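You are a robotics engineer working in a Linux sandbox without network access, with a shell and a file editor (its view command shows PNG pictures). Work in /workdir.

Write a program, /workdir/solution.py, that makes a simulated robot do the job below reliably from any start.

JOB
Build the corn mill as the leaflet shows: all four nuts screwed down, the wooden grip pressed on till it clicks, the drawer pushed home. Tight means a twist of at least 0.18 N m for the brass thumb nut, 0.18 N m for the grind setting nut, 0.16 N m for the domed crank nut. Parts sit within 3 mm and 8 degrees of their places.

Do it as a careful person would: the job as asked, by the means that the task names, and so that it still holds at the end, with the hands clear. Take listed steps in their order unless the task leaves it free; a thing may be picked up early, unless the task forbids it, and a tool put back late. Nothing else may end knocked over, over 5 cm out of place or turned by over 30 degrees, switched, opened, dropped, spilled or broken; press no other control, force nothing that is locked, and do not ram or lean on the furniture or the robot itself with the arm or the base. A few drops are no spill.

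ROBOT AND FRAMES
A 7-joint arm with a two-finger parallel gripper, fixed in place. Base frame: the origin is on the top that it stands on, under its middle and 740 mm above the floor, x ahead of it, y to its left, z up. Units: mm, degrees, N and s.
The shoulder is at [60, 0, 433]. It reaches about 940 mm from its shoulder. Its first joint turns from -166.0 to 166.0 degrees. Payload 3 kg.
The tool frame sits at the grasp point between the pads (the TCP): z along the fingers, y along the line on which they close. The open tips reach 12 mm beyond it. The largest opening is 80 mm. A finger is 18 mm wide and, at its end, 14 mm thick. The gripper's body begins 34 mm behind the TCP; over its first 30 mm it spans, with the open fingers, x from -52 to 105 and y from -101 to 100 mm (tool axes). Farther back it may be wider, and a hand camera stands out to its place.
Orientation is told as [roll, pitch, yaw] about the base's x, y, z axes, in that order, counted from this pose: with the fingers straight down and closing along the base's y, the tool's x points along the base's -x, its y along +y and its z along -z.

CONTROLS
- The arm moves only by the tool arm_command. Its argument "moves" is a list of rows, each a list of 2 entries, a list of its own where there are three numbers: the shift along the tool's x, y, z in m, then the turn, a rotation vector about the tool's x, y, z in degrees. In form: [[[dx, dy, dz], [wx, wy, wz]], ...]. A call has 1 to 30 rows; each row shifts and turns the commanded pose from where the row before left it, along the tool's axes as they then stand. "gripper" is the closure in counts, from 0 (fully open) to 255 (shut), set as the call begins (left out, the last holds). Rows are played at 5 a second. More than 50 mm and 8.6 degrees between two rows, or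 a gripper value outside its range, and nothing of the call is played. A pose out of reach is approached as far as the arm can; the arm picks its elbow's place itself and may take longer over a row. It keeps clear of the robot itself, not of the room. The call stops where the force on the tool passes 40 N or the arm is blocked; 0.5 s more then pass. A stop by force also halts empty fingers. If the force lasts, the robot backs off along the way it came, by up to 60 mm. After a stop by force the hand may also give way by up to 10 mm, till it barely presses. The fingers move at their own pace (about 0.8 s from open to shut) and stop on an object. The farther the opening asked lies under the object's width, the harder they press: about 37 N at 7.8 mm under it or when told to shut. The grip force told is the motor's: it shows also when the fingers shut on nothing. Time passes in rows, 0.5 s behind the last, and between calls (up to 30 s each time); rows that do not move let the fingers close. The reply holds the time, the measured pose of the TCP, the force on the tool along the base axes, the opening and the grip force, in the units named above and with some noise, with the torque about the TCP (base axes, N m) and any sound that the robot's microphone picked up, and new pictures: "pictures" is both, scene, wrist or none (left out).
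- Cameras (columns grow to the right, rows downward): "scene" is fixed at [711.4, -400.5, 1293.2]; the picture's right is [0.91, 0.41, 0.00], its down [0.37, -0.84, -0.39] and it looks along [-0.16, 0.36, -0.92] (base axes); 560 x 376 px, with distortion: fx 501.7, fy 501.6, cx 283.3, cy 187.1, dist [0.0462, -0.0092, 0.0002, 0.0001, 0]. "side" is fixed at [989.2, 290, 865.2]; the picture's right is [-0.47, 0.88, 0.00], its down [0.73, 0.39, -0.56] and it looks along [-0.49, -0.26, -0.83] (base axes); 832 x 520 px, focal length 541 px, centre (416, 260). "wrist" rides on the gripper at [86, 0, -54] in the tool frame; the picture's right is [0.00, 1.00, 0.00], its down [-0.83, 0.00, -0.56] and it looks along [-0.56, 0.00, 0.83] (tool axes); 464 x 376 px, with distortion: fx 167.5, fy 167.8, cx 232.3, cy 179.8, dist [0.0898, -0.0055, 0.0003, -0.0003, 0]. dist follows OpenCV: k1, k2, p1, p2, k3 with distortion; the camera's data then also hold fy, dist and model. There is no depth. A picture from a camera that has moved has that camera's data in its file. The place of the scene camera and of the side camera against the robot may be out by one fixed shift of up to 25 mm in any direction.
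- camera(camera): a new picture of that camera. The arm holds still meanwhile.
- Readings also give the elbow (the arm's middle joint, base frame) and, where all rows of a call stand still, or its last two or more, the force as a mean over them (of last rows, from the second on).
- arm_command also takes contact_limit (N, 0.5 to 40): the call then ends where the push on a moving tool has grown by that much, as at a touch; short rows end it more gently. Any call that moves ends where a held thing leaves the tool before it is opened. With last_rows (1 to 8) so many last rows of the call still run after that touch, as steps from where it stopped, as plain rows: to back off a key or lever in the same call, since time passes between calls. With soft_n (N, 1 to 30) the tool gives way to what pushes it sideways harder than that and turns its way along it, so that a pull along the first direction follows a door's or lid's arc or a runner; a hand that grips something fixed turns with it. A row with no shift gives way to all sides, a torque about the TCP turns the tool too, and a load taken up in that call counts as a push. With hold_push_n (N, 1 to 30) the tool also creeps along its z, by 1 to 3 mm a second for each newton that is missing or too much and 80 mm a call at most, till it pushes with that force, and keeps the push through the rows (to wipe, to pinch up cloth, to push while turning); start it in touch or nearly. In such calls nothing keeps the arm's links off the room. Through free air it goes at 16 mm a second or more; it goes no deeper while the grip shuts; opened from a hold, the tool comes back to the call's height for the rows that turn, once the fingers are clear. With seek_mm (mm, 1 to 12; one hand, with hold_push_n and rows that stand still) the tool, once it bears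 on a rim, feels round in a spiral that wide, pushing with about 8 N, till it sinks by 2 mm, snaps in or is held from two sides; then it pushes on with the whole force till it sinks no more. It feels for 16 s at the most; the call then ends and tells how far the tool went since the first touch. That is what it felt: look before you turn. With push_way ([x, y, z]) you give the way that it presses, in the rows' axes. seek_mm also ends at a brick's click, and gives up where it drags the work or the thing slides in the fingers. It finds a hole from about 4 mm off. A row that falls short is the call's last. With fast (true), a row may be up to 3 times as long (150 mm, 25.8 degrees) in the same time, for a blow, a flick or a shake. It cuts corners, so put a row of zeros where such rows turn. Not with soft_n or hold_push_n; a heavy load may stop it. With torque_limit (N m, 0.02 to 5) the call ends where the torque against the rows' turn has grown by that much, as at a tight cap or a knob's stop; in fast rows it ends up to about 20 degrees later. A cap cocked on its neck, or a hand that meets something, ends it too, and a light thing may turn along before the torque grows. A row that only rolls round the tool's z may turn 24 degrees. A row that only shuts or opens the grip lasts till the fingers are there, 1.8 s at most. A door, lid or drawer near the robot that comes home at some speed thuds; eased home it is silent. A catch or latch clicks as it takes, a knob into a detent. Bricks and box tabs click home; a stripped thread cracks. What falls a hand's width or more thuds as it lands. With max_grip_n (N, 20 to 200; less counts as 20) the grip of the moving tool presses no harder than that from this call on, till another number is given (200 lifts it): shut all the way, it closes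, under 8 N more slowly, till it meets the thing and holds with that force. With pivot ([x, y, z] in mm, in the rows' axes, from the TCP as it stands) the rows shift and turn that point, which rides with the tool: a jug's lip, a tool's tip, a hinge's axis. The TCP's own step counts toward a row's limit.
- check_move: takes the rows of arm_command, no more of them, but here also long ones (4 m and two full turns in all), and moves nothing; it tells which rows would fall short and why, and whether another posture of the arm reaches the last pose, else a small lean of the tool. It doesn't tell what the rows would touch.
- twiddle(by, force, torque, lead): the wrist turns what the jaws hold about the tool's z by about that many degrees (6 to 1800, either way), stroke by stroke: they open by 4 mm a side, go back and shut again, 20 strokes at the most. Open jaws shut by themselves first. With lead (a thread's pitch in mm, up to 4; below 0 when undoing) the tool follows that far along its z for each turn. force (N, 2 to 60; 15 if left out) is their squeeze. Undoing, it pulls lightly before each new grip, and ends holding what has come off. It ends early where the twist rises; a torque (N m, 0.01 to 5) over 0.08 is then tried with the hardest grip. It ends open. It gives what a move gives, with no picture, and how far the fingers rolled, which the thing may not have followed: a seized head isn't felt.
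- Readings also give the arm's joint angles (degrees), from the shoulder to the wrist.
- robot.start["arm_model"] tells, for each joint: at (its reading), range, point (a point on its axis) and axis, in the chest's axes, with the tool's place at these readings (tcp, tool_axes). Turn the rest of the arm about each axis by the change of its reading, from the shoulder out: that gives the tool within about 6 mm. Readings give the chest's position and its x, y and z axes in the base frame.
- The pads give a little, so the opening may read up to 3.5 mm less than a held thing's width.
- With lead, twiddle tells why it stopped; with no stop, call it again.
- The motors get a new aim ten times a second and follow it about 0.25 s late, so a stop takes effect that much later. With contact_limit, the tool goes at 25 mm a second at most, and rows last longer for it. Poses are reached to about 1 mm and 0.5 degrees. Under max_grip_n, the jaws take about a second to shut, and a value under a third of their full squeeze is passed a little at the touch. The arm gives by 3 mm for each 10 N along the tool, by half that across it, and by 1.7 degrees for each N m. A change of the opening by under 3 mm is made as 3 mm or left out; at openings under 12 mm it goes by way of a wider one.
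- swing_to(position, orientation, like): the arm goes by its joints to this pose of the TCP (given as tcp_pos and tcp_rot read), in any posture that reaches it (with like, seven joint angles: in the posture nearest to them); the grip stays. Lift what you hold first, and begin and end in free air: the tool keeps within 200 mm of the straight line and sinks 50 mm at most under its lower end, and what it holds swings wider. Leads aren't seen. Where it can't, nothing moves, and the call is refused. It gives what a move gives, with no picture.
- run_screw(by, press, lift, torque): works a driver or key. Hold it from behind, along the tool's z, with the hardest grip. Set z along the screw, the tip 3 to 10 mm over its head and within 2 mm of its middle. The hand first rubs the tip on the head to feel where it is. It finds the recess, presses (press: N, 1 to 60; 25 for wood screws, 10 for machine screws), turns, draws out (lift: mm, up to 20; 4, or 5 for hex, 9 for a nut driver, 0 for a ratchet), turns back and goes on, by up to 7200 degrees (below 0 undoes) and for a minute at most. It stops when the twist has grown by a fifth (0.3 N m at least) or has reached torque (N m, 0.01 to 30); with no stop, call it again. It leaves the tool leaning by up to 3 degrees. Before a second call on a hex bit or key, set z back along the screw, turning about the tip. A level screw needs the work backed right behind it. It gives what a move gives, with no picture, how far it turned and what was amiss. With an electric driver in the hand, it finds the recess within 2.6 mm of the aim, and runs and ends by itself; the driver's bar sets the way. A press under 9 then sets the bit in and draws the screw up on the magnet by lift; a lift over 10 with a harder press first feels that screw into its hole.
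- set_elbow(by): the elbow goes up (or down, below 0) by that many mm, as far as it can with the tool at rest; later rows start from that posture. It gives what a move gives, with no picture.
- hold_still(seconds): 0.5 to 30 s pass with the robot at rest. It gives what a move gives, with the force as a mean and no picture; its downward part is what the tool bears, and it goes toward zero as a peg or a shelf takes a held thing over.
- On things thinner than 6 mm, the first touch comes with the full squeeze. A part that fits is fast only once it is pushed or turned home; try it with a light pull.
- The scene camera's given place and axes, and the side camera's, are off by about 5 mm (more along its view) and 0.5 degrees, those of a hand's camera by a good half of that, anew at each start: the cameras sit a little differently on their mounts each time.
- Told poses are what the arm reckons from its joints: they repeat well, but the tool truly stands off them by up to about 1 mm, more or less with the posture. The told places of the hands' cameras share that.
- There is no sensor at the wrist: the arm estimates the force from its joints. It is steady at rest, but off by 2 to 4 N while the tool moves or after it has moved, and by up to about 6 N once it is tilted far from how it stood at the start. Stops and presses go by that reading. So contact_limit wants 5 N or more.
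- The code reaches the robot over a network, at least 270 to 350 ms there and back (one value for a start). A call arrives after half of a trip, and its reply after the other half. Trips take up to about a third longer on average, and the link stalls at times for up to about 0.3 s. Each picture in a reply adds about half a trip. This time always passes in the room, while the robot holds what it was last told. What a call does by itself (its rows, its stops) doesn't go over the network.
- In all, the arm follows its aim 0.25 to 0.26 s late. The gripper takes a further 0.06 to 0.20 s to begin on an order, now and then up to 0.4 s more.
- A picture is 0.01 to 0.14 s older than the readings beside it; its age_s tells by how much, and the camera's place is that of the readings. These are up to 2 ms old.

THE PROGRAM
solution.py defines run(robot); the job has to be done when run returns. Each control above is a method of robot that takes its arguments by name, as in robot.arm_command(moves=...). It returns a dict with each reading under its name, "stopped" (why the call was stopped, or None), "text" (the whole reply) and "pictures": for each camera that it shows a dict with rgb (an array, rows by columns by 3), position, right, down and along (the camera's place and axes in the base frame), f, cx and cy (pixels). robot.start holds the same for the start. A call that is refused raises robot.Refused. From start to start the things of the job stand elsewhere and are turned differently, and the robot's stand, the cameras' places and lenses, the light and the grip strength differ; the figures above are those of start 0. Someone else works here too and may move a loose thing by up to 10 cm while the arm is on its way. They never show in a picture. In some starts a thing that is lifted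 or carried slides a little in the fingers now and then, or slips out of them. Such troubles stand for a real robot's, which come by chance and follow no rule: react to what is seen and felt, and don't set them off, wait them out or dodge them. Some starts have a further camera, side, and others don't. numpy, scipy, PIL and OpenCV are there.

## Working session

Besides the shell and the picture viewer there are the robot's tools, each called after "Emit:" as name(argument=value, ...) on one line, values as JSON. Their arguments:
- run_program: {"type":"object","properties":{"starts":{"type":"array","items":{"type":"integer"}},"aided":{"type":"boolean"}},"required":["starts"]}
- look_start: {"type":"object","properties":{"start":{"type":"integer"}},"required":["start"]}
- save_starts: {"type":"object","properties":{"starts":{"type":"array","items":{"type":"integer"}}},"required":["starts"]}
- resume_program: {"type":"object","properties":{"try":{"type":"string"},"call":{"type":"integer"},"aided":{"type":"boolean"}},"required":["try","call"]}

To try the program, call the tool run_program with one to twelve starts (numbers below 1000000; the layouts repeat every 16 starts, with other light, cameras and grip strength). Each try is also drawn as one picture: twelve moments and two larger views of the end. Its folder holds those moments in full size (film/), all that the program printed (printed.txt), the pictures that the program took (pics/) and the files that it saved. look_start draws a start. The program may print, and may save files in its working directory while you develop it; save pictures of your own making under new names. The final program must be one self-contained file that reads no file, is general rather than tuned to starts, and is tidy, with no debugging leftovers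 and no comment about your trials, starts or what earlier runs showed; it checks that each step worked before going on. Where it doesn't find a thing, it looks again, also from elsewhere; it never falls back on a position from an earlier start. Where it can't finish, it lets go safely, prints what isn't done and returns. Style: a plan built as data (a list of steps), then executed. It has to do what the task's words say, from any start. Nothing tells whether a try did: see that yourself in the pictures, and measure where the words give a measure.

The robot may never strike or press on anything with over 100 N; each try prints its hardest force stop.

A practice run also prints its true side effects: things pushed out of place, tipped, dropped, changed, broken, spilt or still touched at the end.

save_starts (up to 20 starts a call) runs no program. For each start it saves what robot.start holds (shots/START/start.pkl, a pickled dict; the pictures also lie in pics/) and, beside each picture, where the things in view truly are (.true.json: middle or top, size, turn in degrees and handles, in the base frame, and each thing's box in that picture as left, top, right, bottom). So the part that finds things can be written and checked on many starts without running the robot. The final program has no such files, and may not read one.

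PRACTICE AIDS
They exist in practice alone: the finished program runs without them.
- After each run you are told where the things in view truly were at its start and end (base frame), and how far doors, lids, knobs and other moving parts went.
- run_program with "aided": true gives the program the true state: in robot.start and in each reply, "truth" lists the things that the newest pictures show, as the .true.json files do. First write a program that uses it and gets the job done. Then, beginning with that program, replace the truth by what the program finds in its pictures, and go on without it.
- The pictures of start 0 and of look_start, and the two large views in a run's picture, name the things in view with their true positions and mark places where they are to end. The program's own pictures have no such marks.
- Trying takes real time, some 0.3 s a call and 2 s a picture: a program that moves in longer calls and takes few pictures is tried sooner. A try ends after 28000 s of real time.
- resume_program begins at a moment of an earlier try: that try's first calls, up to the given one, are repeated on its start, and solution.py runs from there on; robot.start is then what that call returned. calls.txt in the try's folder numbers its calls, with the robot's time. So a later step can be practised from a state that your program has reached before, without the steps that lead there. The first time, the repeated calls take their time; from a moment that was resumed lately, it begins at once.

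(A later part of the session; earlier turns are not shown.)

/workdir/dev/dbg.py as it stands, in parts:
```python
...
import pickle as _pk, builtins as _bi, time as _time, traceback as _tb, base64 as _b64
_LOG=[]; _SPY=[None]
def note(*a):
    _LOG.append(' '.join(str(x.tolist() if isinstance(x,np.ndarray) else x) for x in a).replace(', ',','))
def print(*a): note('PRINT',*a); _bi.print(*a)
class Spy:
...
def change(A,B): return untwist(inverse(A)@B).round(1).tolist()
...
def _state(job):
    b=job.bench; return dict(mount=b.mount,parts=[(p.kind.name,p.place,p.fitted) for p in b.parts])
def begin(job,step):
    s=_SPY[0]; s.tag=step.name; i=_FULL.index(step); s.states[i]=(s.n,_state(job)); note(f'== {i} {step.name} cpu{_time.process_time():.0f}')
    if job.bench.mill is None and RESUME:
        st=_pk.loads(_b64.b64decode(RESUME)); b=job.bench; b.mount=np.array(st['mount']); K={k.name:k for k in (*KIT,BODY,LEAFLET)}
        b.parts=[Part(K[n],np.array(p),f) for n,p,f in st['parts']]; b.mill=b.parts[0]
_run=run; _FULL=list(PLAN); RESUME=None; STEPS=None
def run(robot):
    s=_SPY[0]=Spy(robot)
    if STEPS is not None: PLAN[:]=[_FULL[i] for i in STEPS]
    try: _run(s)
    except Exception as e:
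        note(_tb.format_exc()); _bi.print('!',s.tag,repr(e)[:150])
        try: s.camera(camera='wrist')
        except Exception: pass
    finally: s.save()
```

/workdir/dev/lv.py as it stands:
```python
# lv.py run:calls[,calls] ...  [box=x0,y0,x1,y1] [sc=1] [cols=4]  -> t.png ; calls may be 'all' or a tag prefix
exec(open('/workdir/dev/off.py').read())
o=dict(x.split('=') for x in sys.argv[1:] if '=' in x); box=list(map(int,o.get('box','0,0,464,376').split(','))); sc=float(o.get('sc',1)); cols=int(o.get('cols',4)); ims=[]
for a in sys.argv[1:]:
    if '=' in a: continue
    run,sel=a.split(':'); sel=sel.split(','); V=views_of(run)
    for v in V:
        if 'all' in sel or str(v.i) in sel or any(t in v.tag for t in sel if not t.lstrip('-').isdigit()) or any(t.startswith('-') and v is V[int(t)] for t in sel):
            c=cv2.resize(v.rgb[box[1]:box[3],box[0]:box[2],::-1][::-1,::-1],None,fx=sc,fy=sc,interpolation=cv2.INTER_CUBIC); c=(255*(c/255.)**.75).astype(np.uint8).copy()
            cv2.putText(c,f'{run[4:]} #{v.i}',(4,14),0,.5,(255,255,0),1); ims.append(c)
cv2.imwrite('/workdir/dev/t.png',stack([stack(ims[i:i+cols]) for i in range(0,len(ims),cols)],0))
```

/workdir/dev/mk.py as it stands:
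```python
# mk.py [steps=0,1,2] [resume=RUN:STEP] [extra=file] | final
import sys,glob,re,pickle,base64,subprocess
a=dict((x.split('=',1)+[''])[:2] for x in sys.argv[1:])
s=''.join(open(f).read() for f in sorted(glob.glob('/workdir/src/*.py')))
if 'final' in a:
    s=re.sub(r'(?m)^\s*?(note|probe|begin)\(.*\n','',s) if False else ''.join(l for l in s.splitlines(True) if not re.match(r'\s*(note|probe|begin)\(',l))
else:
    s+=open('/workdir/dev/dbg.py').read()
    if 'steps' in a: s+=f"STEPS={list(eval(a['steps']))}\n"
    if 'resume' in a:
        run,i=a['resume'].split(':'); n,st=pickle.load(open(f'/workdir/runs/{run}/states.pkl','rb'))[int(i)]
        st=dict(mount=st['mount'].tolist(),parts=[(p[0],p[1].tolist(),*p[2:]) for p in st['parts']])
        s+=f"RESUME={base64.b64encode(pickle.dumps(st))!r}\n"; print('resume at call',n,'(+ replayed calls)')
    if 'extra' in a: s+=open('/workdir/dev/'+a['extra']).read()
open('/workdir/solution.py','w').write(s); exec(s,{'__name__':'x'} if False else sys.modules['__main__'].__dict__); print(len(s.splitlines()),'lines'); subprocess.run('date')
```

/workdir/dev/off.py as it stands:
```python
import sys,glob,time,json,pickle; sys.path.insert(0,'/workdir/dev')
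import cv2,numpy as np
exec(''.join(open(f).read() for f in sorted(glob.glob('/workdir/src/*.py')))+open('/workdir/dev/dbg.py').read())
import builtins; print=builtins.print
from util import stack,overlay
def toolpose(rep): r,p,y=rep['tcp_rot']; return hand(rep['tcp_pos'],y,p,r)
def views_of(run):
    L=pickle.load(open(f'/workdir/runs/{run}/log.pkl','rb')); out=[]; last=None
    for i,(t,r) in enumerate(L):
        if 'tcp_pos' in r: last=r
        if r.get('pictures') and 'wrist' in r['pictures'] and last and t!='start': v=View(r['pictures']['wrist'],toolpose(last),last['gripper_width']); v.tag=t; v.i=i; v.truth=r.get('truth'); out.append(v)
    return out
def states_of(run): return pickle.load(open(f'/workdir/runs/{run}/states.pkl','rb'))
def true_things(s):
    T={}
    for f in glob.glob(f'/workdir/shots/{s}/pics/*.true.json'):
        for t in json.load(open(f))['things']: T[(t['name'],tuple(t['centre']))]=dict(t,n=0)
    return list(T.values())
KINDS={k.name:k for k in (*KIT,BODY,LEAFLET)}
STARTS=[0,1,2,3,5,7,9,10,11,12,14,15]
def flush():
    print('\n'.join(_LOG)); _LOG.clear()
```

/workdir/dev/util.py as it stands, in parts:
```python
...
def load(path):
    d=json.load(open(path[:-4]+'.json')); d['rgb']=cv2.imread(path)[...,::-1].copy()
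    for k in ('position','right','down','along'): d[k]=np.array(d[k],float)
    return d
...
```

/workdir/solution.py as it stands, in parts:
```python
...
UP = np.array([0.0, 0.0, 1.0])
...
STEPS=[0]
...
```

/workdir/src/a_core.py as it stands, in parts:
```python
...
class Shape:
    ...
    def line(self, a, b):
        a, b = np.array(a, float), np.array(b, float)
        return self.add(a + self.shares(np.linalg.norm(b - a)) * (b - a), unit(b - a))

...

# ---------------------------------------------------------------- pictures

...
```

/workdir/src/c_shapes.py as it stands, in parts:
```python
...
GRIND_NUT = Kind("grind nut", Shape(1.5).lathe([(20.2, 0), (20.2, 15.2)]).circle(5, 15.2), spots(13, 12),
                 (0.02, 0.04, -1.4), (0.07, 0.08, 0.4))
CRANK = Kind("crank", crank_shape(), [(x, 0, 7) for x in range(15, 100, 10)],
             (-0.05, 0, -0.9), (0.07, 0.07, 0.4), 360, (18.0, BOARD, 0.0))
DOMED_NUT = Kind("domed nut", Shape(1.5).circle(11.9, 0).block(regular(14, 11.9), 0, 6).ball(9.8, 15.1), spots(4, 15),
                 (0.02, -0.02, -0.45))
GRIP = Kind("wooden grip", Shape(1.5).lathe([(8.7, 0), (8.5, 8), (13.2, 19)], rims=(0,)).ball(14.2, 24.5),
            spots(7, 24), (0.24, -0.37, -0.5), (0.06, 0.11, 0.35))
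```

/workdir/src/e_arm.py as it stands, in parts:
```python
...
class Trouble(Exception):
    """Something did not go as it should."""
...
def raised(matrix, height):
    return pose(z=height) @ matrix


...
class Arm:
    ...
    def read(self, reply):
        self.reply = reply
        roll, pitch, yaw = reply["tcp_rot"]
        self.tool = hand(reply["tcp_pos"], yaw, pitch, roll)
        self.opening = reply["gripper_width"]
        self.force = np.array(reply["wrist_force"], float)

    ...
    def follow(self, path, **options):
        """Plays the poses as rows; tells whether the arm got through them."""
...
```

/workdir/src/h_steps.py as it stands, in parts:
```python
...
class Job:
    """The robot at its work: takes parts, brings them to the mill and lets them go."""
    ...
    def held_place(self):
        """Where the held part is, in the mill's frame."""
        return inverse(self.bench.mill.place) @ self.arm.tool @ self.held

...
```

```bash
cd /workdir && cat >> dev/dbg.py <<'EOF'
BY_START={}
def _pick_steps(robot):
    global STEPS
    for k,v in BY_START.items():
        if np.allclose(k,robot.start['tcp_pos'],atol=1.0): STEPS=v
EOF
python3 - <<'EOF'
import re
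p='/workdir/dev/dbg.py'; s=open(p).read()
s=s.replace("    s=_SPY[0]=Spy(robot)\n","    s=_SPY[0]=Spy(robot); _pick_steps(robot)\n")
s=s.replace("    try: _run(s)\n","    try: _run(s); s.states[99]=(s.n,_state(_JOB[0]))\n")
s=s.replace("    s=_SPY[0]; s.tag=step.name;","    _JOB[:]=[job]; s=_SPY[0]; s.tag=step.name;").replace("_LOG=[]; _SPY=[None]","_LOG=[]; _SPY=[None]; _JOB=[]")
open(p,'w').write(s)
p='/workdir/dev/mk.py'; s=open(p).read()
s=s.replace("    if 'extra' in a:","""    if 'by' in a: s+="BY_START="+repr({tuple(pickle.load(open(f'/workdir/shots/{k}/start.pkl','rb'))['tcp_pos']):list(v) for k,v in eval(a['by']).items()})+"\\n"
    if 'extra' in a:""")
open(p,'w').write(s)
import pickle
for k in range(16): print(k,pickle.load(open(f'/workdir/shots/{k}/start.pkl','rb'))['tcp_pos'],list(pickle.load(open(f'/workdir/shots/{k}/start.pkl','rb'))['pictures']))
EOF
ls runs/003_start5/pics | head -50; python3 -c "
import json
for t in json.load(open('/workdir/shots/5/pics/000_scene.true.json'))['things']: print(t)
"
```

```text
0 [517.3, 213.6, 298.1] ['scene', 'wrist', 'side']
1 [342.4, -318.7, 353.8] ['scene', 'wrist', 'side']
2 [107.1, -384.3, 356.0] ['scene', 'wrist', 'side']
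3 [274.7, -383.0, 373.6] ['scene', 'wrist', 'side']
4 [460.2, -153.5, 319.3] ['scene', 'wrist', 'side']
5 [484.9, 21.4, 322.7] ['scene', 'wrist', 'side']
6 [433.9, 246.0, 335.3] ['scene', 'wrist', 'side']
7 [417.7, -294.4, 308.0] ['scene', 'wrist', 'side']
8 [385.1, -260.9, 317.8] ['scene', 'wrist', 'side']
9 [465.3, -137.6, 374.7] ['scene', 'wrist', 'side']
10 [319.8, -364.7, 290.8] ['scene', 'wrist', 'side']
11 [459.4, 86.7, 308.7] ['scene', 'wrist', 'side']
12 [-123.2, -497.7, 382.2] ['scene', 'wrist', 'side']
13 [469.0, 124.4, 345.7] ['scene', 'wrist', 'side']
14 [353.2, -374.9, 306.4] ['scene', 'wrist', 'side']
15 [456.0, -6.3, 303.9] ['scene', 'wrist', 'side']
000_scene.json
000_scene.png
000_side.json
000_side.png
000_wrist.json
000_wrist.png
004_wrist.json
004_wrist.png
006_wrist.json
006_wrist.png
008_wrist.json
008_wrist.png
011_wrist.json
011_wrist.png
013_wrist.json
013_wrist.png
015_wrist.json
015_wrist.png
018_wrist.json
018_wrist.png
020_wrist.json
020_wrist.png
022_wrist.json
022_wrist.png
025_wrist.json
025_wrist.png
027_wrist.json
027_wrist.png
029_wrist.json
029_wrist.png
032_wrist.json
032_wrist.png
037_wrist.json
037_wrist.png
040_wrist.json
040_wrist.png
046_wrist.json
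046_wrist.png
051_wrist.json
051_wrist.png
056_wrist.json
056_wrist.png
061_wrist.json
061_wrist.png
066_wrist.json
066_wrist.png
071_wrist.json
071_wrist.png
076_wrist.json
076_wrist.png
{'name': 'corn mill body', 'centre': [574.0, -125.0, 96.0], 'size': [200.0, 160.0, 192.0], 'yaw': -177.0, 'tilt': 0, 'foot_top_z': [0.0, 193.0], 'box': [245, 207, 347, 303]}
{'name': 'meal drawer', 'centre': [907.0, 13.0, 31.0], 'size': [100.0, 144.0, 46.0], 'yaw': -177.0, 'tilt': 0, 'foot_top_z': [8.0, 54.0], 'box': [347, 117, 406, 177]}
{'name': 'burr spring', 'centre': [412.0, -17.0, 16.0], 'size': [18.0, 18.0, 16.0], 'yaw': 180.0, 'tilt': 0, 'foot_top_z': [8.0, 24.0], 'box': [215, 245, 222, 253]}
{'name': 'ring burr', 'centre': [781.0, 30.0, 20.0], 'size': [52.0, 60.0, 24.0], 'yaw': -177.0, 'tilt': 0, 'foot_top_z': [8.0, 32.0], 'box': [320, 153, 343, 174]}
{'name': 'cone burr', 'centre': [412.0, -132.0, 35.0], 'size': [35.0, 33.0, 54.0], 'yaw': 180.0, 'tilt': 0, 'foot_top_z': [8.0, 62.0], 'box': [233, 282, 247, 297]}
{'name': 'mill hopper', 'centre': [859.0, -121.0, 35.0], 'size': [192.0, 92.0, 42.0], 'yaw': -177.0, 'tilt': 0, 'foot_top_z': [14.0, 56.0], 'box': [355, 173, 419, 220]}
{'name': 'mill crank', 'centre': [339.0, 49.0, 32.0], 'size': [129.0, 26.0, 28.0], 'yaw': 180.0, 'tilt': 0, 'foot_top_z': [18.0, 46.0], 'box': [155, 225, 203, 256]}
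{'name': 'brass thumb nut', 'centre': [342.0, -16.0, 16.0], 'size': [26.0, 26.0, 16.0], 'yaw': 180.0, 'tilt': 0, 'foot_top_z': [8.0, 24.0], 'box': [187, 257, 199, 268]}
{'name': 'brass thumb nut', 'centre': [272.0, -16.0, 16.0], 'size': [26.0, 26.0, 16.0], 'yaw': 180.0, 'tilt': 0, 'foot_top_z': [8.0, 24.0], 'box': [161, 272, 173, 283]}
{'name': 'grind setting nut', 'centre': [342.0, -121.0, 16.0], 'size': [42.0, 42.0, 15.0], 'yaw': 180.0, 'tilt': 0, 'foot_top_z': [8.0, 23.0], 'box': [203, 292, 221, 310]}
{'name': 'domed crank nut', 'centre': [785.0, -40.0, 19.0], 'size': [24.0, 24.0, 22.0], 'yaw': -177.0, 'tilt': 0, 'foot_top_z': [8.0, 31.0], 'box': [342, 180, 351, 189]}
{'name': 'wooden crank grip', 'centre': [272.0, -121.0, 27.0], 'size': [28.0, 28.0, 38.0], 'yaw': 180.0, 'tilt': 0, 'foot_top_z': [8.0, 47.0], 'box': [178, 310, 191, 324]}
{'name': 'mill crank board', 'centre': [342.0, -51.0, 9.0], 'size': [220.0, 270.0, 18.0], 'yaw': 180.0, 'tilt': 0, 'foot_top_z': [0.0, 18.0], 'box': [137, 216, 265, 350]}
{'name': 'corn mill leaflet', 'centre': [549.0, -349.0, 133.0], 'size': [420.0, 193.0, 265.0], 'yaw': 180.0, 'tilt': 0, 'foot_top_z': [0.0, 265.0], 'box': [237, 261, 471, 379]}
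```

```bash
cd /workdir && cat > dev/x3.py <<'EOF'
def _lower(self, seat, fall):
    arm, goal = self.arm, seat[2, 3] + fall
    explore = self.part.kind in (GRIND_NUT, DOMED_NUT, GRIP, CRANK)
    if explore: goal -= 6
    for _ in range(2 if explore else 4):
        arm.line(raised(arm.aim, goal - self.held_place()[2, 3]), 2, contact_limit=6)
        note("lower", change(seat, self.held_place()))
        if self.held_place()[2, 3] < goal + 2:
            return
        arm.follow([arm.aim] * 3, hold_push_n=5 if explore else 7, seek_mm=3, push_way=(-UP @ arm.aim[:3, :3]).tolist())
        note("seek", change(seat, self.held_place()))
        if self.held_place()[2, 3] < goal + 2:
            return
    if not explore: raise Trouble(f"the {self.part.kind.name} does not go down")
Job.lower=_lower
EOF
python3 dev/mk.py by='{5:[0,3,4,5,11,12,13],4:[0,3,5,11,12],7:[0,13,14,15,16,17],9:[0,6,7,8,9,10],15:[0,13,16,17,14,15]}' extra=x3.py
```

```text
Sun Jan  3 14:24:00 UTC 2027
1279 lines
```

Emit:
run_program(starts=[4,5,7,9,15], aided=true)

```text
start 4: the program ran to its end; ended at 436 s after 108 calls; force stops 0; side effects: none; picture: runs/016_start4/film.png
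truly, at the start (base frame, mm): corn mill body middle [575.0, -122.0, 96.0], turned -175.0 degrees; meal drawer middle [895.0, -40.0, 31.0], turned 177.0 degrees; burr spring middle [389.0, -35.0, 16.0], turned 178.0 degrees; ring burr middle [772.0, -10.0, 20.0], turned 177.0 degrees; cone burr middle [386.0, -150.0, 35.0], turned 178.0 degrees; mill hopper middle [833.0, -169.0, 35.0], turned 177.0 degrees; mill crank middle [318.0, 32.0, 32.0], turned 178.0 degrees; brass thumb nut middle [319.0, -33.0, 16.0], turned 178.0 degrees; brass thumb nut middle [249.0, -31.0, 16.0], turned 178.0 degrees; grind setting nut middle [316.0, -138.0, 16.0], turned 178.0 degrees; domed crank nut middle [768.0, -80.0, 19.0], turned 177.0 degrees; wooden crank grip middle [246.0, -136.0, 27.0], turned 178.0 degrees; mill crank board middle [318.0, -68.0, 9.0], turned 178.0 degrees; corn mill leaflet middle [615.0, -380.0, 133.0], turned -179.0 degrees
truly, at the end (base frame, mm): corn mill body middle [575.0, -122.0, 96.0], turned -175.0 degrees; meal drawer middle [895.0, -40.0, 31.0], turned 177.0 degrees; burr spring middle [576.0, -128.0, 88.0], turned -174.0 degrees; ring burr middle [772.0, -10.0, 20.0], turned 177.0 degrees; cone burr middle [575.0, -127.0, 123.0], turned -179.0 degrees; mill hopper middle [833.0, -169.0, 35.0], turned 177.0 degrees; mill crank middle [318.0, 32.0, 32.0], turned 178.0 degrees; brass thumb nut middle [319.0, -33.0, 16.0], turned 178.0 degrees; brass thumb nut middle [249.0, -31.0, 16.0], turned 178.0 degrees; grind setting nut middle [576.0, -127.0, 157.0], turned 169.0 degrees; domed crank nut middle [768.0, -80.0, 19.0], turned 177.0 degrees; wooden crank grip middle [246.0, -136.0, 27.0], turned 178.0 degrees; corn mill leaflet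 middle [615.0, -380.0, 133.0], turned -179.0 degrees; mill hopper board middle [837.0, -99.0, 7.0], turned 177.0 degrees; mill crank board middle [318.0, -68.0, 9.0], turned 178.0 degrees

start 5: the program ran to its end; ended at 556 s after 147 calls; force stops 0; side effects: none; picture: runs/016_start5/film.png
truly, at the start (base frame, mm): corn mill body middle [574.0, -125.0, 96.0], turned -177.0 degrees; meal drawer middle [907.0, 13.0, 31.0], turned -177.0 degrees; burr spring middle [412.0, -17.0, 16.0], turned 180.0 degrees; ring burr middle [781.0, 30.0, 20.0], turned -177.0 degrees; cone burr middle [412.0, -132.0, 35.0], turned 180.0 degrees; mill hopper middle [859.0, -121.0, 35.0], turned -177.0 degrees; mill crank middle [339.0, 49.0, 32.0], turned 180.0 degrees; brass thumb nut middle [342.0, -16.0, 16.0], turned 180.0 degrees; brass thumb nut middle [272.0, -16.0, 16.0], turned 180.0 degrees; grind setting nut middle [342.0, -121.0, 16.0], turned 180.0 degrees; domed crank nut middle [785.0, -40.0, 19.0], turned -177.0 degrees; wooden crank grip middle [272.0, -121.0, 27.0], turned 180.0 degrees; mill crank board middle [342.0, -51.0, 9.0], turned 180.0 degrees; corn mill leaflet middle [549.0, -349.0, 133.0], turned 180.0 degrees
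truly, at the end (base frame, mm): corn mill body middle [574.0, -125.0, 96.0], turned -177.0 degrees; meal drawer middle [907.0, 13.0, 31.0], turned -177.0 degrees; burr spring middle [574.0, -131.0, 88.0], turned -144.0 degrees; ring burr middle [574.0, -130.0, 92.0], turned 122.0 degrees; cone burr middle [573.0, -131.0, 123.0], turned 178.0 degrees; mill hopper middle [859.0, -121.0, 35.0], turned -177.0 degrees; mill crank middle [576.0, -183.0, 175.0], turned -87.0 degrees; brass thumb nut middle [342.0, -16.0, 16.0], turned 180.0 degrees; brass thumb nut middle [272.0, -16.0, 16.0], turned 180.0 degrees; grind setting nut middle [574.0, -130.0, 157.0], turned 122.0 degrees; domed crank nut middle [785.0, -40.0, 19.0], turned -177.0 degrees; wooden crank grip middle [272.0, -121.0, 27.0], turned 180.0 degrees; corn mill leaflet middle [549.0, -349.0, 133.0], turned 180.0 degrees; mill crank board middle [342.0, -51.0, 9.0], turned 180.0 degrees; mill hopper board middle [856.0, -51.0, 7.0], turned -177.0 degrees

start 7: the program ran to its end; ended at 495 s after 118 calls; force stops 0; side effects: none; picture: runs/016_start7/film.png
truly, at the start (base frame, mm): corn mill body middle [589.0, -146.0, 96.0], turned -178.0 degrees; meal drawer middle [918.0, -19.0, 31.0], turned 176.0 degrees; burr spring middle [412.0, -26.0, 16.0], turned 179.0 degrees; ring burr middle [795.0, 13.0, 20.0], turned 176.0 degrees; cone burr middle [410.0, -140.0, 35.0], turned 179.0 degrees; mill hopper middle [854.0, -146.0, 35.0], turned 176.0 degrees; mill crank middle [340.0, 41.0, 32.0], turned 179.0 degrees; brass thumb nut middle [342.0, -24.0, 16.0], turned 179.0 degrees; brass thumb nut middle [272.0, -22.0, 16.0], turned 179.0 degrees; grind setting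 nut middle [340.0, -129.0, 16.0], turned 179.0 degrees; domed crank nut middle [790.0, -57.0, 19.0], turned 176.0 degrees; wooden crank grip middle [270.0, -127.0, 27.0], turned 179.0 degrees; corn mill leaflet middle [631.0, -376.0, 133.0], turned -178.0 degrees; mill crank board middle [342.0, -59.0, 9.0], turned 179.0 degrees; green hose plug middle [131.0, -180.0, 16.0], turned -77.0 degrees; green hose middle [110.0, -318.0, 12.0]
truly, at the end (base frame, mm): corn mill body middle [589.0, -146.0, 96.0], turned -178.0 degrees; meal drawer middle [918.0, -19.0, 31.0], turned 176.0 degrees; burr spring middle [412.0, -26.0, 16.0], turned 179.0 degrees; ring burr middle [795.0, 13.0, 20.0], turned 176.0 degrees; cone burr middle [410.0, -140.0, 35.0], turned 179.0 degrees; mill hopper middle [854.0, -146.0, 35.0], turned 176.0 degrees; mill crank middle [588.0, -202.0, 182.0], turned -91.0 degrees; brass thumb nut middle [342.0, -24.0, 16.0], turned 179.0 degrees; brass thumb nut middle [272.0, -22.0, 16.0], turned 179.0 degrees; grind setting nut middle [340.0, -129.0, 16.0], turned 179.0 degrees; domed crank nut middle [589.0, -151.0, 189.0], turned 82.0 degrees; wooden crank grip middle [587.0, -256.0, 199.0], turned -149.0 degrees; corn mill leaflet middle [631.0, -376.0, 133.0], turned -178.0 degrees; mill hopper board middle [859.0, -76.0, 7.0], turned 176.0 degrees; mill crank board middle [342.0, -59.0, 9.0], turned 179.0 degrees

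start 9: the program ran to its end; ended at 839 s after 203 calls; force stops 0; side effects: none; picture: runs/016_start9/film.png
truly, at the start (base frame, mm): corn mill body middle [582.0, -116.0, 96.0], turned -171.0 degrees; meal drawer middle [910.0, -29.0, 31.0], turned 176.0 degrees; burr spring middle [411.0, -22.0, 16.0], turned 179.0 degrees; ring burr middle [787.0, 3.0, 20.0], turned 176.0 degrees; cone burr middle [410.0, -137.0, 35.0], turned 179.0 degrees; mill hopper middle [846.0, -157.0, 35.0], turned 176.0 degrees; mill crank middle [339.0, 44.0, 32.0], turned 179.0 degrees; brass thumb nut middle [341.0, -21.0, 16.0], turned 179.0 degrees; brass thumb nut middle [271.0, -20.0, 16.0], turned 179.0 degrees; grind setting nut middle [340.0, -126.0, 16.0], turned 179.0 degrees; domed crank nut middle [782.0, -67.0, 19.0], turned 176.0 degrees; wooden crank grip middle [270.0, -125.0, 27.0], turned 179.0 degrees; corn mill leaflet middle [556.0, -363.0, 133.0], turned 174.0 degrees; mill crank board middle [341.0, -56.0, 9.0], turned 179.0 degrees
truly, at the end (base frame, mm): corn mill body middle [575.0, -114.0, 96.0], turned -172.0 degrees; meal drawer middle [910.0, -29.0, 31.0], turned 176.0 degrees; burr spring middle [411.0, -22.0, 16.0], turned 179.0 degrees; ring burr middle [787.0, 3.0, 20.0], turned 176.0 degrees; cone burr middle [410.0, -137.0, 35.0], turned 179.0 degrees; mill hopper middle [576.0, -118.0, 125.0], turned -172.0 degrees; mill crank middle [339.0, 44.0, 32.0], turned 179.0 degrees; brass thumb nut middle [493.0, -130.0, 117.0], turned 151.0 degrees; brass thumb nut middle [658.0, -108.0, 117.0], turned 172.0 degrees; grind setting nut middle [340.0, -126.0, 16.0], turned 179.0 degrees; domed crank nut middle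 [782.0, -67.0, 19.0], turned 176.0 degrees; wooden crank grip middle [270.0, -125.0, 27.0], turned 179.0 degrees; mill hopper board middle [851.0, -87.0, 7.0], turned 176.0 degrees; corn mill leaflet middle [556.0, -363.0, 133.0], turned 174.0 degrees; mill crank board middle [341.0, -56.0, 9.0], turned 179.0 degrees

start 15: the program ran to its end; ended at 208 s after 85 calls; force stops 0; side effects: mill board l is still touched; picture: runs/016_start15/film.png
truly, at the start (base frame, mm): corn mill body middle [574.0, -208.0, 96.0], turned -175.0 degrees; meal drawer middle [896.0, -93.0, 31.0], turned 177.0 degrees; burr spring middle [395.0, -69.0, 16.0], turned 176.0 degrees; ring burr middle [772.0, -63.0, 20.0], turned 177.0 degrees; cone burr middle [387.0, -184.0, 35.0], turned 176.0 degrees; mill hopper middle [834.0, -221.0, 35.0], turned 177.0 degrees; mill crank middle [326.0, 0.0, 32.0], turned 176.0 degrees; brass thumb nut middle [325.0, -65.0, 16.0], turned 176.0 degrees; brass thumb nut middle [255.0, -60.0, 16.0], turned 176.0 degrees; grind setting nut middle [318.0, -170.0, 16.0], turned 176.0 degrees; domed crank nut middle [768.0, -133.0, 19.0], turned 177.0 degrees; wooden crank grip middle [248.0, -165.0, 27.0], turned 176.0 degrees; mill crank board middle [323.0, -100.0, 9.0], turned 176.0 degrees
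truly, at the end (base frame, mm): corn mill body middle [573.0, -208.0, 96.0], turned -175.0 degrees; meal drawer middle [896.0, -93.0, 31.0], turned 177.0 degrees; burr spring middle [395.0, -69.0, 16.0], turned 176.0 degrees; ring burr middle [772.0, -63.0, 20.0], turned 177.0 degrees; cone burr middle [387.0, -184.0, 35.0], turned 176.0 degrees; mill hopper middle [834.0, -221.0, 35.0], turned 177.0 degrees; mill crank middle [578.0, -265.0, 174.0], turned -85.0 degrees; brass thumb nut middle [325.0, -65.0, 16.0], turned 176.0 degrees; brass thumb nut middle [255.0, -60.0, 16.0], turned 176.0 degrees; grind setting nut middle [318.0, -170.0, 16.0], turned 176.0 degrees; domed crank nut middle [768.0, -133.0, 19.0], turned 177.0 degrees; wooden crank grip middle [583.0, -321.0, 181.0], turned 172.0 degrees; mill hopper board middle [837.0, -151.0, 7.0], turned 177.0 degrees; black hose plug middle [1051.0, -275.0, 16.0], turned -130.0 degrees; black hose plug middle [1089.0, -277.0, 16.0], turned -58.0 degrees; corn mill leaflet middle [547.0, -421.0, 133.0], turned 179.0 degrees
! set the domed nut on the spindle Trouble('the fingers met something on the way to the domed nut')
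```

```bash
cd /workdir; cat > dev/g.sh <<'EOF'
#!/bin/bash
# g.sh run [from-step]
awk -v s="== ${2:-1} " 'index($0,s)==1{p=1} p' /workdir/runs/$1/log.txt | grep -E '^(==|hold|sight|held|in hand|bring|slid|pushed|lower|seek|seat|swing|turning|tight|pressed|PRINT|[A-Z][a-z]+|     > [^e])' | cut -c1-${3:-170} | uniq -c | sed 's/^ *1 //'
EOF
chmod +x dev/g.sh; dev/g.sh 016_start5 11; echo; dev/g.sh 016_start7 13
```

```text
== 11 set the grind nut on the spindle cpu20
hold 44 5 [308.0,-23.0,22.0,53.0,0.0,0.0] 0.0
sight grind nut 0.69 0.67 [-1.4,-0.4,0.0,0.0,0.0,0.0] TRUE[0.4,0.0,0.0]
held [0.0,0.0,-0.2,-0.2,-0.1,-0.1]
bring 1 0.0 [530.0,-14.0,172.0,47.0,0.0,0.0]
sight mill 0.72 [0.3,0.2,0.0,0.0,0.0,0.0] TRUE[0.4,-0.3,0.0] y0
in hand 0.64 [0.7,0.6,0.4,0.0,-0.4,-0.0] TRUE[0.9,-0.4,0.5] TRUE[0.2,-1.0,0.1]
     > stopped in row 23: the force on the tool changed by as much as was asked; the commanded pose now lies on the row's line,as far along as the tool got
lower [-0.4,-0.4,-0.0,0.2,0.1,0.1]
     > the tool went since the first touch: [-0.1,-0.4,-0.1]
     > stopped in row 3: it sank and bears again,or is held from two sides; the commanded pose is now the measured one
seek [-0.5,-0.8,-0.1,0.2,-0.2,0.8]
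     > stopped in row 3: the force on the tool changed by as much as was asked; the commanded pose now lies on the row's line,as far along as the tool got
lower [-0.3,-0.8,-0.1,0.2,-0.2,0.8]
     > the tool went since the first touch: [-0.6,0.2,0.0]
     > stopped in row 3: it sank and bears again,or is held from two sides; the commanded pose is now the measured one
seek [-0.6,-0.6,-0.1,0.3,-0.4,1.0]
sight mill 0.67 [0.1,0.2,0.0,0.0,0.0,0.0] TRUE[0.4,-0.0,0.0] y0
seat grind nut 0.59 [-0.3,0.2,-0.9,-0.5,-0.1,-0.0] TRUE[0.2,-0.0,0.0]
== 12 screw the grind nut down cpu23
swing 308 180
sight mill 0.75 [-0.4,0.4,0.0,0.0,0.0,-0.0] TRUE[-0.0,0.3,0.0] y0
     > fingers rolled: 180.0
     > strokes: 2
     > out of reach,approached as far as the arm can: row 18 (row 18: joint 7 at its end (1 is at the shoulder); short by 0.0 mm and 8.0 degrees)
     > fingers rolled: 180.0
     > strokes: 3
     > fingers rolled: 180.0
     > strokes: 2
     > fingers rolled: 180.0
     > strokes: 2
     > out of reach,approached as far as the arm can: row 18 (row 18: joint 7 at its end (1 is at the shoulder); short by 0.0 mm and 8.0 degrees)
turning 3 [('grind',[156.0,171.0],-178.0)]
     > fingers rolled: 180.0
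     > strokes: 3
     > fingers rolled: 180.0
     > strokes: 2
     > out of reach,approached as far as the arm can: row 18 (row 18: joint 7 at its end (1 is at the shoulder); short by 0.0 mm and 8.0 degrees)
     > fingers rolled: 180.0
     > strokes: 3
     > fingers rolled: 180.0
     > strokes: 2
     > out of reach,approached as far as the arm can: row 18 (row 18: joint 7 at its end (1 is at the shoulder); short by 0.0 mm and 8.0 degrees)
turning 7 [('grind',[153.0,168.0],-180.0)]
     > fingers rolled: 180.0
     > strokes: 3
     > fingers rolled: 180.0
     > strokes: 2
     > out of reach,approached as far as the arm can: row 18 (row 18: joint 7 at its end (1 is at the shoulder); short by 0.0 mm and 7.0 degrees)
     > fingers rolled: 180.0
     > strokes: 3
     > fingers rolled: 180.0
     > strokes: 2
turning 11 [('grind',[150.0,165.0],177.0)]
     > fingers rolled: 42.0
     > strokes: 2
     > stopped: the twist at the wrist rose to the torque asked for
tight after 12
sight mill 0.75 [0.2,-0.1,0.0,0.0,0.0,0.0] TRUE[0.2,0.2,0.0] y0
seat grind nut 0.55 [-0.1,0.1,-0.9,0.2,-0.3,0.0] TRUE[-0.1,0.2,-1.0]
== 13 put the crank on the square cpu25
hold 14 8 [312.0,9.0,32.0,-10.0,0.0,0.0] 0.0
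sight crank 0.85 0.52 [3.1,-1.8,0.0,0.0,0.0,0.4] TRUE[1.0,-0.8,0.0] y0
held [0.5,-0.0,0.2,-0.1,-0.0,-0.0]
bring 3 0.0 [538.0,-17.0,181.0,109.0,0.0,-0.0]
sight mill 0.64 [-0.3,-0.1,0.0,0.0,0.0,0.1] TRUE[-0.2,0.1,0.0] y0
in hand 0.66 [0.4,-0.1,-0.7,-0.2,0.1,-0.0] TRUE[-0.9,-0.3,0.6] y0 TRUE[-0.8,0.1,1.3] y0
     > stopped in row 19: the force on the tool changed by as much as was asked; the commanded pose now lies on the row's line,as far along as the tool got
lower [0.5,-0.1,-0.5,0.2,-0.1,-0.2]
     > the tool went since the first touch: [-1.0,-0.7,-2.0]
     > stopped in row 3: it sank and bears again,or is held from two sides; the commanded pose is now the measured one
seek [0.9,-0.6,-2.1,-0.3,1.3,-2.0]
     > stopped in row 2: the force on the tool changed by as much as was asked; the commanded pose now lies on the row's line,as far along as the tool got
lower [1.0,-0.2,-2.1,-0.3,1.2,-2.0]
     > the tool went since the first touch: [0.1,0.0,-0.2]
     > stopped in row 3: it sank and bears again,or is held from two sides; the commanded pose is now the measured one
seek [0.9,-0.9,-2.3,-0.0,1.6,-0.0]
sight mill 0.61 [0.1,0.4,0.0,0.0,0.0,-0.1] TRUE[-0.1,0.5,0.0] y0
seat crank 0.53 [0.3,-0.9,0.6,-0.6,0.1,1.1] TRUE[-1.0,-1.3,-15.0] y0 tilt8

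== 13 put the crank on the square cpu13
hold 14 9 [310.0,8.0,32.0,-9.0,0.0,0.0] 0.0
sight crank 0.81 0.56 [1.4,0.1,0.0,0.0,0.0,0.4] TRUE[0.9,0.2,0.0] y0
held [0.3,-0.0,0.1,0.2,-0.0,0.1]
bring 4 0.0 [558.0,-18.0,181.0,110.0,-0.0,0.0]
sight mill 0.6 [-0.4,0.1,0.0,0.0,0.0,0.1] TRUE[-0.1,-0.3,0.0] y-0
in hand 0.74 [0.0,0.2,-1.1,-0.0,0.4,-0.1] TRUE[0.3,1.3,-0.0] y0 TRUE[0.0,1.4,1.1] y0
     > stopped in row 19: the force on the tool changed by as much as was asked; the commanded pose now lies on the row's line,as far along as the tool got
lower [0.9,0.2,-0.3,0.2,-0.0,-0.2]
     > the tool went since the first touch: [-2.1,-0.7,-1.5]
seek [1.4,-0.7,-1.9,0.2,0.3,-3.5]
     > stopped in row 3: the force on the tool changed by as much as was asked; the commanded pose now lies on the row's line,as far along as the tool got
lower [1.4,-0.6,-1.8,0.2,0.4,-3.4]
     > the tool went since the first touch: [1.2,-0.3,-1.7]
seek [1.8,-0.4,-3.2,-0.3,0.8,-1.0]
sight mill 0.57 [0.5,-0.3,0.0,0.0,0.0,-0.0] TRUE[0.4,-0.6,0.0] y-0
seat crank 0.46 [0.4,-0.2,0.1,0.2,-0.6,-0.1] TRUE[-0.5,-1.4,-15.0] y-0 tilt8
== 14 set the domed nut on the spindle cpu14
hold 11 8 [732.0,-4.0,22.0,94.0,0.0,0.0] 0.0
sight domed nut 0.55 0.42 [0.6,2.7,0.0,0.0,0.0,0.0] TRUE[-0.3,-3.3,0.0]
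held [0.0,3.2,1.9,0.1,-0.0,0.6]
bring 1 0.0 [548.0,-16.0,198.0,48.0,-0.0,0.0]
sight mill 0.53 [-0.1,0.2,0.0,0.0,0.0,0.1] TRUE[0.4,-0.5,0.0] y-0
in hand 0.41 [0.5,-0.5,-0.2,0.2,0.3,-0.0] TRUE[-3.1,-1.5,0.8] TRUE[-2.9,-0.7,1.0]
     > stopped in row 6: the force on the tool changed by as much as was asked; the commanded pose now lies on the row's line,as far along as the tool got
lower [1.5,-0.1,5.7,0.0,0.3,-0.6]
     > the tool went since the first touch: [1.2,2.3,-8.4]
     > stopped in row 3: it sank and bears again,or is held from two sides; the commanded pose is now the measured one
seek [0.2,2.2,-2.6,0.1,-0.0,-0.7]
     > stopped in row 2: the force on the tool changed by as much as was asked; the commanded pose now lies on the row's line,as far along as the tool got
lower [0.2,2.2,-2.6,0.1,-0.0,-0.7]
     > the tool went since the first touch: [1.2,0.7,-0.1]
     > stopped in row 3: it sank and bears again,or is held from two sides; the commanded pose is now the measured one
seek [0.2,3.7,-2.7,0.2,0.1,-0.6]
sight mill 0.63 [0.3,0.1,0.0,0.0,0.0,-0.1] TRUE[0.6,-0.4,0.0] y0
seat domed nut 0.53 [0.0,-0.3,-1.9,0.2,0.2,0.0] TRUE[0.5,-0.4,-2.0]
== 15 screw the domed nut down cpu17
swing 307 180
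sight mill 0.71 [-0.4,-0.2,0.0,0.0,0.0,-0.0] TRUE[0.3,-0.5,0.0] y0
     > fingers rolled: 180.0
     > strokes: 2
     > fingers rolled: 180.0
     > strokes: 2
     > out of reach,approached as far as the arm can: row 17 (row 17: joint 7 at its end (1 is at the shoulder); short by 0.0 mm and 3.0 degrees)
     > fingers rolled: 180.0
     > strokes: 3
     > fingers rolled: 180.0
     > strokes: 2
     > out of reach,approached as far as the arm can: row 17 (row 17: joint 7 at its end (1 is at the shoulder); short by 0.0 mm and 3.0 degrees)
turning 3 [('domed',[182.0,205.0],105.0)]
     > fingers rolled: 180.0
     > strokes: 3
     > fingers rolled: 180.0
     > strokes: 2
     > out of reach,approached as far as the arm can: row 17 (row 17: joint 7 at its end (1 is at the shoulder); short by 0.0 mm and 3.0 degrees)
     > fingers rolled: 180.0
     > strokes: 3
     > fingers rolled: 180.0
     > strokes: 2
turning 7 [('domed',[180.0,203.0],105.0)]
     > fingers rolled: 180.0
     > strokes: 2
     > out of reach,approached as far as the arm can: row 17 (row 17: joint 7 at its end (1 is at the shoulder); short by 0.0 mm and 3.0 degrees)
     > fingers rolled: 180.0
     > strokes: 3
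     > fingers rolled: 180.0
     > strokes: 2
     > fingers rolled: 180.0
     > strokes: 2
     > out of reach,approached as far as the arm can: row 17 (row 17: joint 7 at its end (1 is at the shoulder); short by 0.0 mm and 3.0 degrees)
turning 11 [('domed',[178.0,201.0],106.0)]
     > fingers rolled: 22.0
     > strokes: 2
     > stopped: the twist at the wrist rose to the torque asked for
tight after 12
sight mill 0.65 [-0.1,0.5,0.0,0.0,0.0,0.1] TRUE[0.1,-0.0,0.0] y-0
seat domed nut 0.59 [-0.2,-0.2,-0.9,0.2,-0.2,0.0] TRUE[-0.0,-0.0,-0.5]
== 16 set the grip on the crank's pin cpu18
hold 78 8 [244.0,-31.0,36.0,31.0,0.0,0.0] 0.0
sight wooden grip 0.42 0.27 [-0.3,-0.9,0.0,0.0,0.0,0.0] TRUE[1.3,0.7,0.0]
held [-0.7,0.0,0.5,0.3,0.2,0.3]
bring 3 0.0 [591.0,-26.0,210.0,57.0,0.0,-0.0]
sight mill 0.53 [0.2,-0.9,0.0,0.0,0.0,0.0] TRUE[0.4,-0.9,0.0] y-0
in hand 0.66 [0.6,-0.4,0.1,-1.4,-2.7,-0.0] TRUE[0.9,0.7,-0.1] tilt2 TRUE[0.2,0.8,-0.2] tilt2
     > stopped in row 6: the force on the tool changed by as much as was asked; the commanded pose now lies on the row's line,as far along as the tool got
lower [-0.5,0.0,13.9,-0.1,0.2,-0.6]
     > the tool went since the first touch: [-5.3,-0.8,-15.1]
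     > stopped in row 3: it sank and bears again,or is held from two sides; the commanded pose is now the measured one
seek [-5.1,2.1,-1.4,-0.1,-0.3,-0.4]
     > stopped in row 3: the force on the tool changed by as much as was asked; the commanded pose now lies on the row's line,as far along as the tool got
lower [-5.0,2.1,-1.7,-0.1,-0.4,-0.4]
     > the tool went since the first touch: [-0.7,-0.9,-1.3]
     > stopped in row 3: it sank and bears again,or is held from two sides; the commanded pose is now the measured one
seek [-6.2,1.6,-3.1,-0.1,-0.3,-0.4]
sight mill 0.59 [0.1,0.4,0.0,0.0,0.0,-0.1] TRUE[0.4,-0.5,0.0] y-0
seat wooden grip 0.33 [-0.1,0.1,-1.1,0.3,-0.2,-0.0] TRUE[-5.4,-1.1,-3.0]
== 17 press the grip on cpu21
pressed [-0.6,0.5,-2.0,0.1,0.0,0.0]
sight mill 0.65 [-0.1,0.4,0.0,0.0,0.0,0.0] TRUE[0.3,-0.2,0.0] y-0
seat wooden grip 0.29 [-0.5,-0.1,-0.4,0.1,-0.8,0.0] TRUE[-5.6,-0.8,2.0]
```

```bash
cd /workdir && awk 'index($0,"== 16 ")==1{p=1} p' runs/016_start7/log.txt | cut -c1-220 | tail -32; echo; dev/g.sh 016_start15 13; grep -il -E "click|sound|heard" runs/016*/log.txt;  python3 dev/lv.py "016_start7:crank,domed,grip" sc=0.9 cols=5
```

```text
lower [-0.5,0.0,13.9,-0.1,0.2,-0.6]
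#106 arm3 hold_push_n=5 seek_mm=3 push_way=[0.0,0.01,1.0] t465 p[587.5,-255.0,208.1] r[-0.4,-0.5,31.4] F[-0.8,-0.7,1.1] M-0.01 w27.7 g25.1 j7 -93 ez612
     > the tool went since the first touch: [-5.3,-0.8,-15.1]
     > stopped in row 3: it sank and bears again,or is held from two sides; the commanded pose is now the measured one
seek [-5.1,2.1,-1.4,-0.1,-0.3,-0.4]
#107 arm3 contact_limit=6 t467 p[587.5,-255.0,207.8] r[-0.4,-0.6,31.4] F[-1.1,-0.4,1.1] M0.0 w27.7 g25.5 j7 -93 ez612
     > stopped in row 3: the force on the tool changed by as much as was asked; the commanded pose now lies on the row's line,as far along as the tool got
lower [-5.0,2.1,-1.7,-0.1,-0.4,-0.4]
#108 arm3 hold_push_n=5 seek_mm=3 push_way=[0.01,0.01,1.0] t473 p[586.8,-256.0,206.4] r[-0.4,-0.5,31.4] F[-0.4,1.3,0.8] M0.04 w27.7 g25.9 j7 -93 ez614
     > the tool went since the first touch: [-0.7,-0.9,-1.3]
     > stopped in row 3: it sank and bears again,or is held from two sides; the commanded pose is now the measured one
seek [-6.2,1.6,-3.1,-0.1,-0.3,-0.4]
#109 arm1 gripper=128 t474 p[586.9,-256.0,206.3] r[-0.4,-0.5,31.4] F[0.0,0.8,-0.1] M0.05 w39.4 g0.1 j7 -93 ez614
#110 arm3  t476 p[586.5,-255.8,256.1] r[-0.4,-0.5,31.4] F[-0.7,-0.8,-1.5] M-0.08 w39.4 g0.0 j7 -90 ez636
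landed [0.3,0.1,-0.3] [-0.0,0.0,0.0]
#111 arm2 gripper=0 t477 p[586.5,-255.9,256.0] r[-0.4,-0.5,31.4] F[-0.7,-0.7,-1.5] M-0.06 w79.6 g0.1 j7 -90 ez636
#112 camera camera=wrist
sight mill 0.59 [0.1,0.4,0.0,0.0,0.0,-0.1] TRUE[0.4,-0.5,0.0] y-0
seat wooden grip 0.33 [-0.1,0.1,-1.1,0.3,-0.2,-0.0] TRUE[-5.4,-1.1,-3.0]
== 17 press the grip on cpu21
#113 arm19 gripper=255 t483 p[592.8,-255.0,252.4] r[-0.2,0.0,-88.0] F[0.3,1.1,0.0] M0.02 w0.0 g18.4 j7 24 ez573
landed [0.4,-0.1,-0.1] [0.2,0.0,0.0]
#114 arm29 contact_limit=28 t489 p[592.9,-255.5,229.5] r[-0.1,0.0,-88.0] F[-0.5,1.1,11.9] M0.04 w0.0 g18.1 j7 23 ez566
pressed [-0.6,0.5,-2.0,0.1,0.0,0.0]
#115 arm3  t491 p[592.5,-255.1,264.0] r[-0.2,0.0,-88.0] F[-0.2,-0.4,-1.0] M-0.06 w0.0 g17.9 j7 24 ez578
landed [0.1,-0.2,-0.5] [0.2,0.0,0.0]
#116 arm2 gripper=0 t493 p[592.5,-255.0,264.1] r[-0.2,0.0,-88.0] F[0.1,-0.2,-1.1] M-0.03 w79.6 g0.0 j7 24 ez578
#117 camera camera=wrist
sight mill 0.65 [-0.1,0.4,0.0,0.0,0.0,0.0] TRUE[0.3,-0.2,0.0] y-0
seat wooden grip 0.29 [-0.5,-0.1,-0.4,0.1,-0.8,0.0] TRUE[-5.6,-0.8,2.0]
#118 arm3  t495 p[592.8,-255.0,314.3] r[-0.2,0.0,-88.0] F[0.6,-0.7,-0.8] M-0.11 w79.6 g0.1 j7 26 ez596
landed [0.4,-0.1,-0.2] [0.2,0.0,0.0]

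== 13 put the crank on the square cpu13
hold 14 9 [293.0,-0.0,32.0,-4.0,0.0,0.0] 0.0
sight crank 0.78 0.44 [0.9,0.5,0.0,0.0,0.0,0.1] TRUE[0.8,-0.5,0.0] y-0
held [0.0,-0.0,-0.3,-0.1,-0.3,-0.0]
bring 4 0.0 [568.0,-25.0,181.0,120.0,0.0,0.0]
sight mill 0.51 [0.1,0.1,0.0,0.0,0.0,0.1] TRUE[0.3,-0.3,0.0] y-0
in hand 0.53 [-0.3,-0.4,-0.9,-0.1,0.4,0.4] TRUE[-0.5,1.2,0.2] y-0 TRUE[-0.1,0.9,1.1] y-1
     > stopped in row 19: the force on the tool changed by as much as was asked; the commanded pose now lies on the row's line,as far along as the tool got
lower [0.7,0.2,0.2,-0.2,-0.1,-0.1]
     > the tool went since the first touch: [-0.1,-0.8,-1.6]
seek [1.5,-0.7,-1.5,-0.3,0.4,1.2]
     > stopped in row 3: the force on the tool changed by as much as was asked; the commanded pose now lies on the row's line,as far along as the tool got
lower [1.4,-0.6,-1.5,-0.1,0.6,1.2]
     > the tool went since the first touch: [0.6,0.0,-0.7]
seek [1.1,-0.4,-2.0,-0.2,0.9,2.3]
sight mill 0.47 [-0.1,-0.6,0.0,0.0,0.0,-0.1] TRUE[-0.7,-0.9,0.0] y0
seat crank 0.42 [0.8,0.0,0.5,0.4,-0.4,0.1] TRUE[-0.6,-1.8,-15.0] y0 tilt8
== 16 set the grip on the crank's pin cpu14
hold 76 8 [249.0,-41.0,36.0,41.0,0.0,0.0] 0.0
sight wooden grip 0.62 0.52 [0.3,-0.3,0.0,0.0,0.0,0.0] TRUE[0.3,0.0,0.0]
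held [2.6,0.0,0.4,0.2,-0.3,-0.5]
bring 3 0.0 [609.0,-31.0,210.0,37.0,-0.0,0.0]
sight mill 0.51 [0.5,0.5,0.0,0.0,0.0,0.2] TRUE[-0.2,-0.3,0.0] y-0
in hand 0.42 [-1.5,0.8,1.6,0.7,1.0,0.0] TRUE[0.3,0.3,0.0] tilt2 TRUE[1.9,-0.3,-1.6] tilt2
lower [-0.3,-0.3,-5.3,-0.0,0.3,0.4]
sight mill 0.53 [-0.0,-0.1,0.0,0.0,0.0,0.0] TRUE[-0.2,-0.5,0.0] y-0
seat wooden grip 0.22 [-0.1,0.3,-0.7,0.0,-0.1,-0.0] TRUE[-0.1,-4.4,-23.0] tilt10
== 17 press the grip on cpu19
pressed [0.7,-0.2,4.4,0.3,-0.2,-0.4]
sight mill 0.57 [-0.1,0.1,0.0,0.0,0.0,-0.0] TRUE[-0.3,-0.4,0.0] y-0
seat wooden grip 0.13 [-0.3,-0.1,0.4,0.1,-0.6,0.0] TRUE[-0.1,-4.4,-18.0] tilt10
== 14 set the domed nut on the spindle cpu19
hold 7 9 [721.0,-11.0,22.0,-19.0,0.0,0.0] 0.0
sight domed nut 0.44 0.44 [2.3,-2.3,0.0,0.0,0.0,0.0] TRUE[-2.7,1.6,0.0]
     > stopped in row 13: the force on the tool changed by as much as was asked; the commanded pose now lies on the row's line,as far along as the tool got
Traceback (most recent call last):
```

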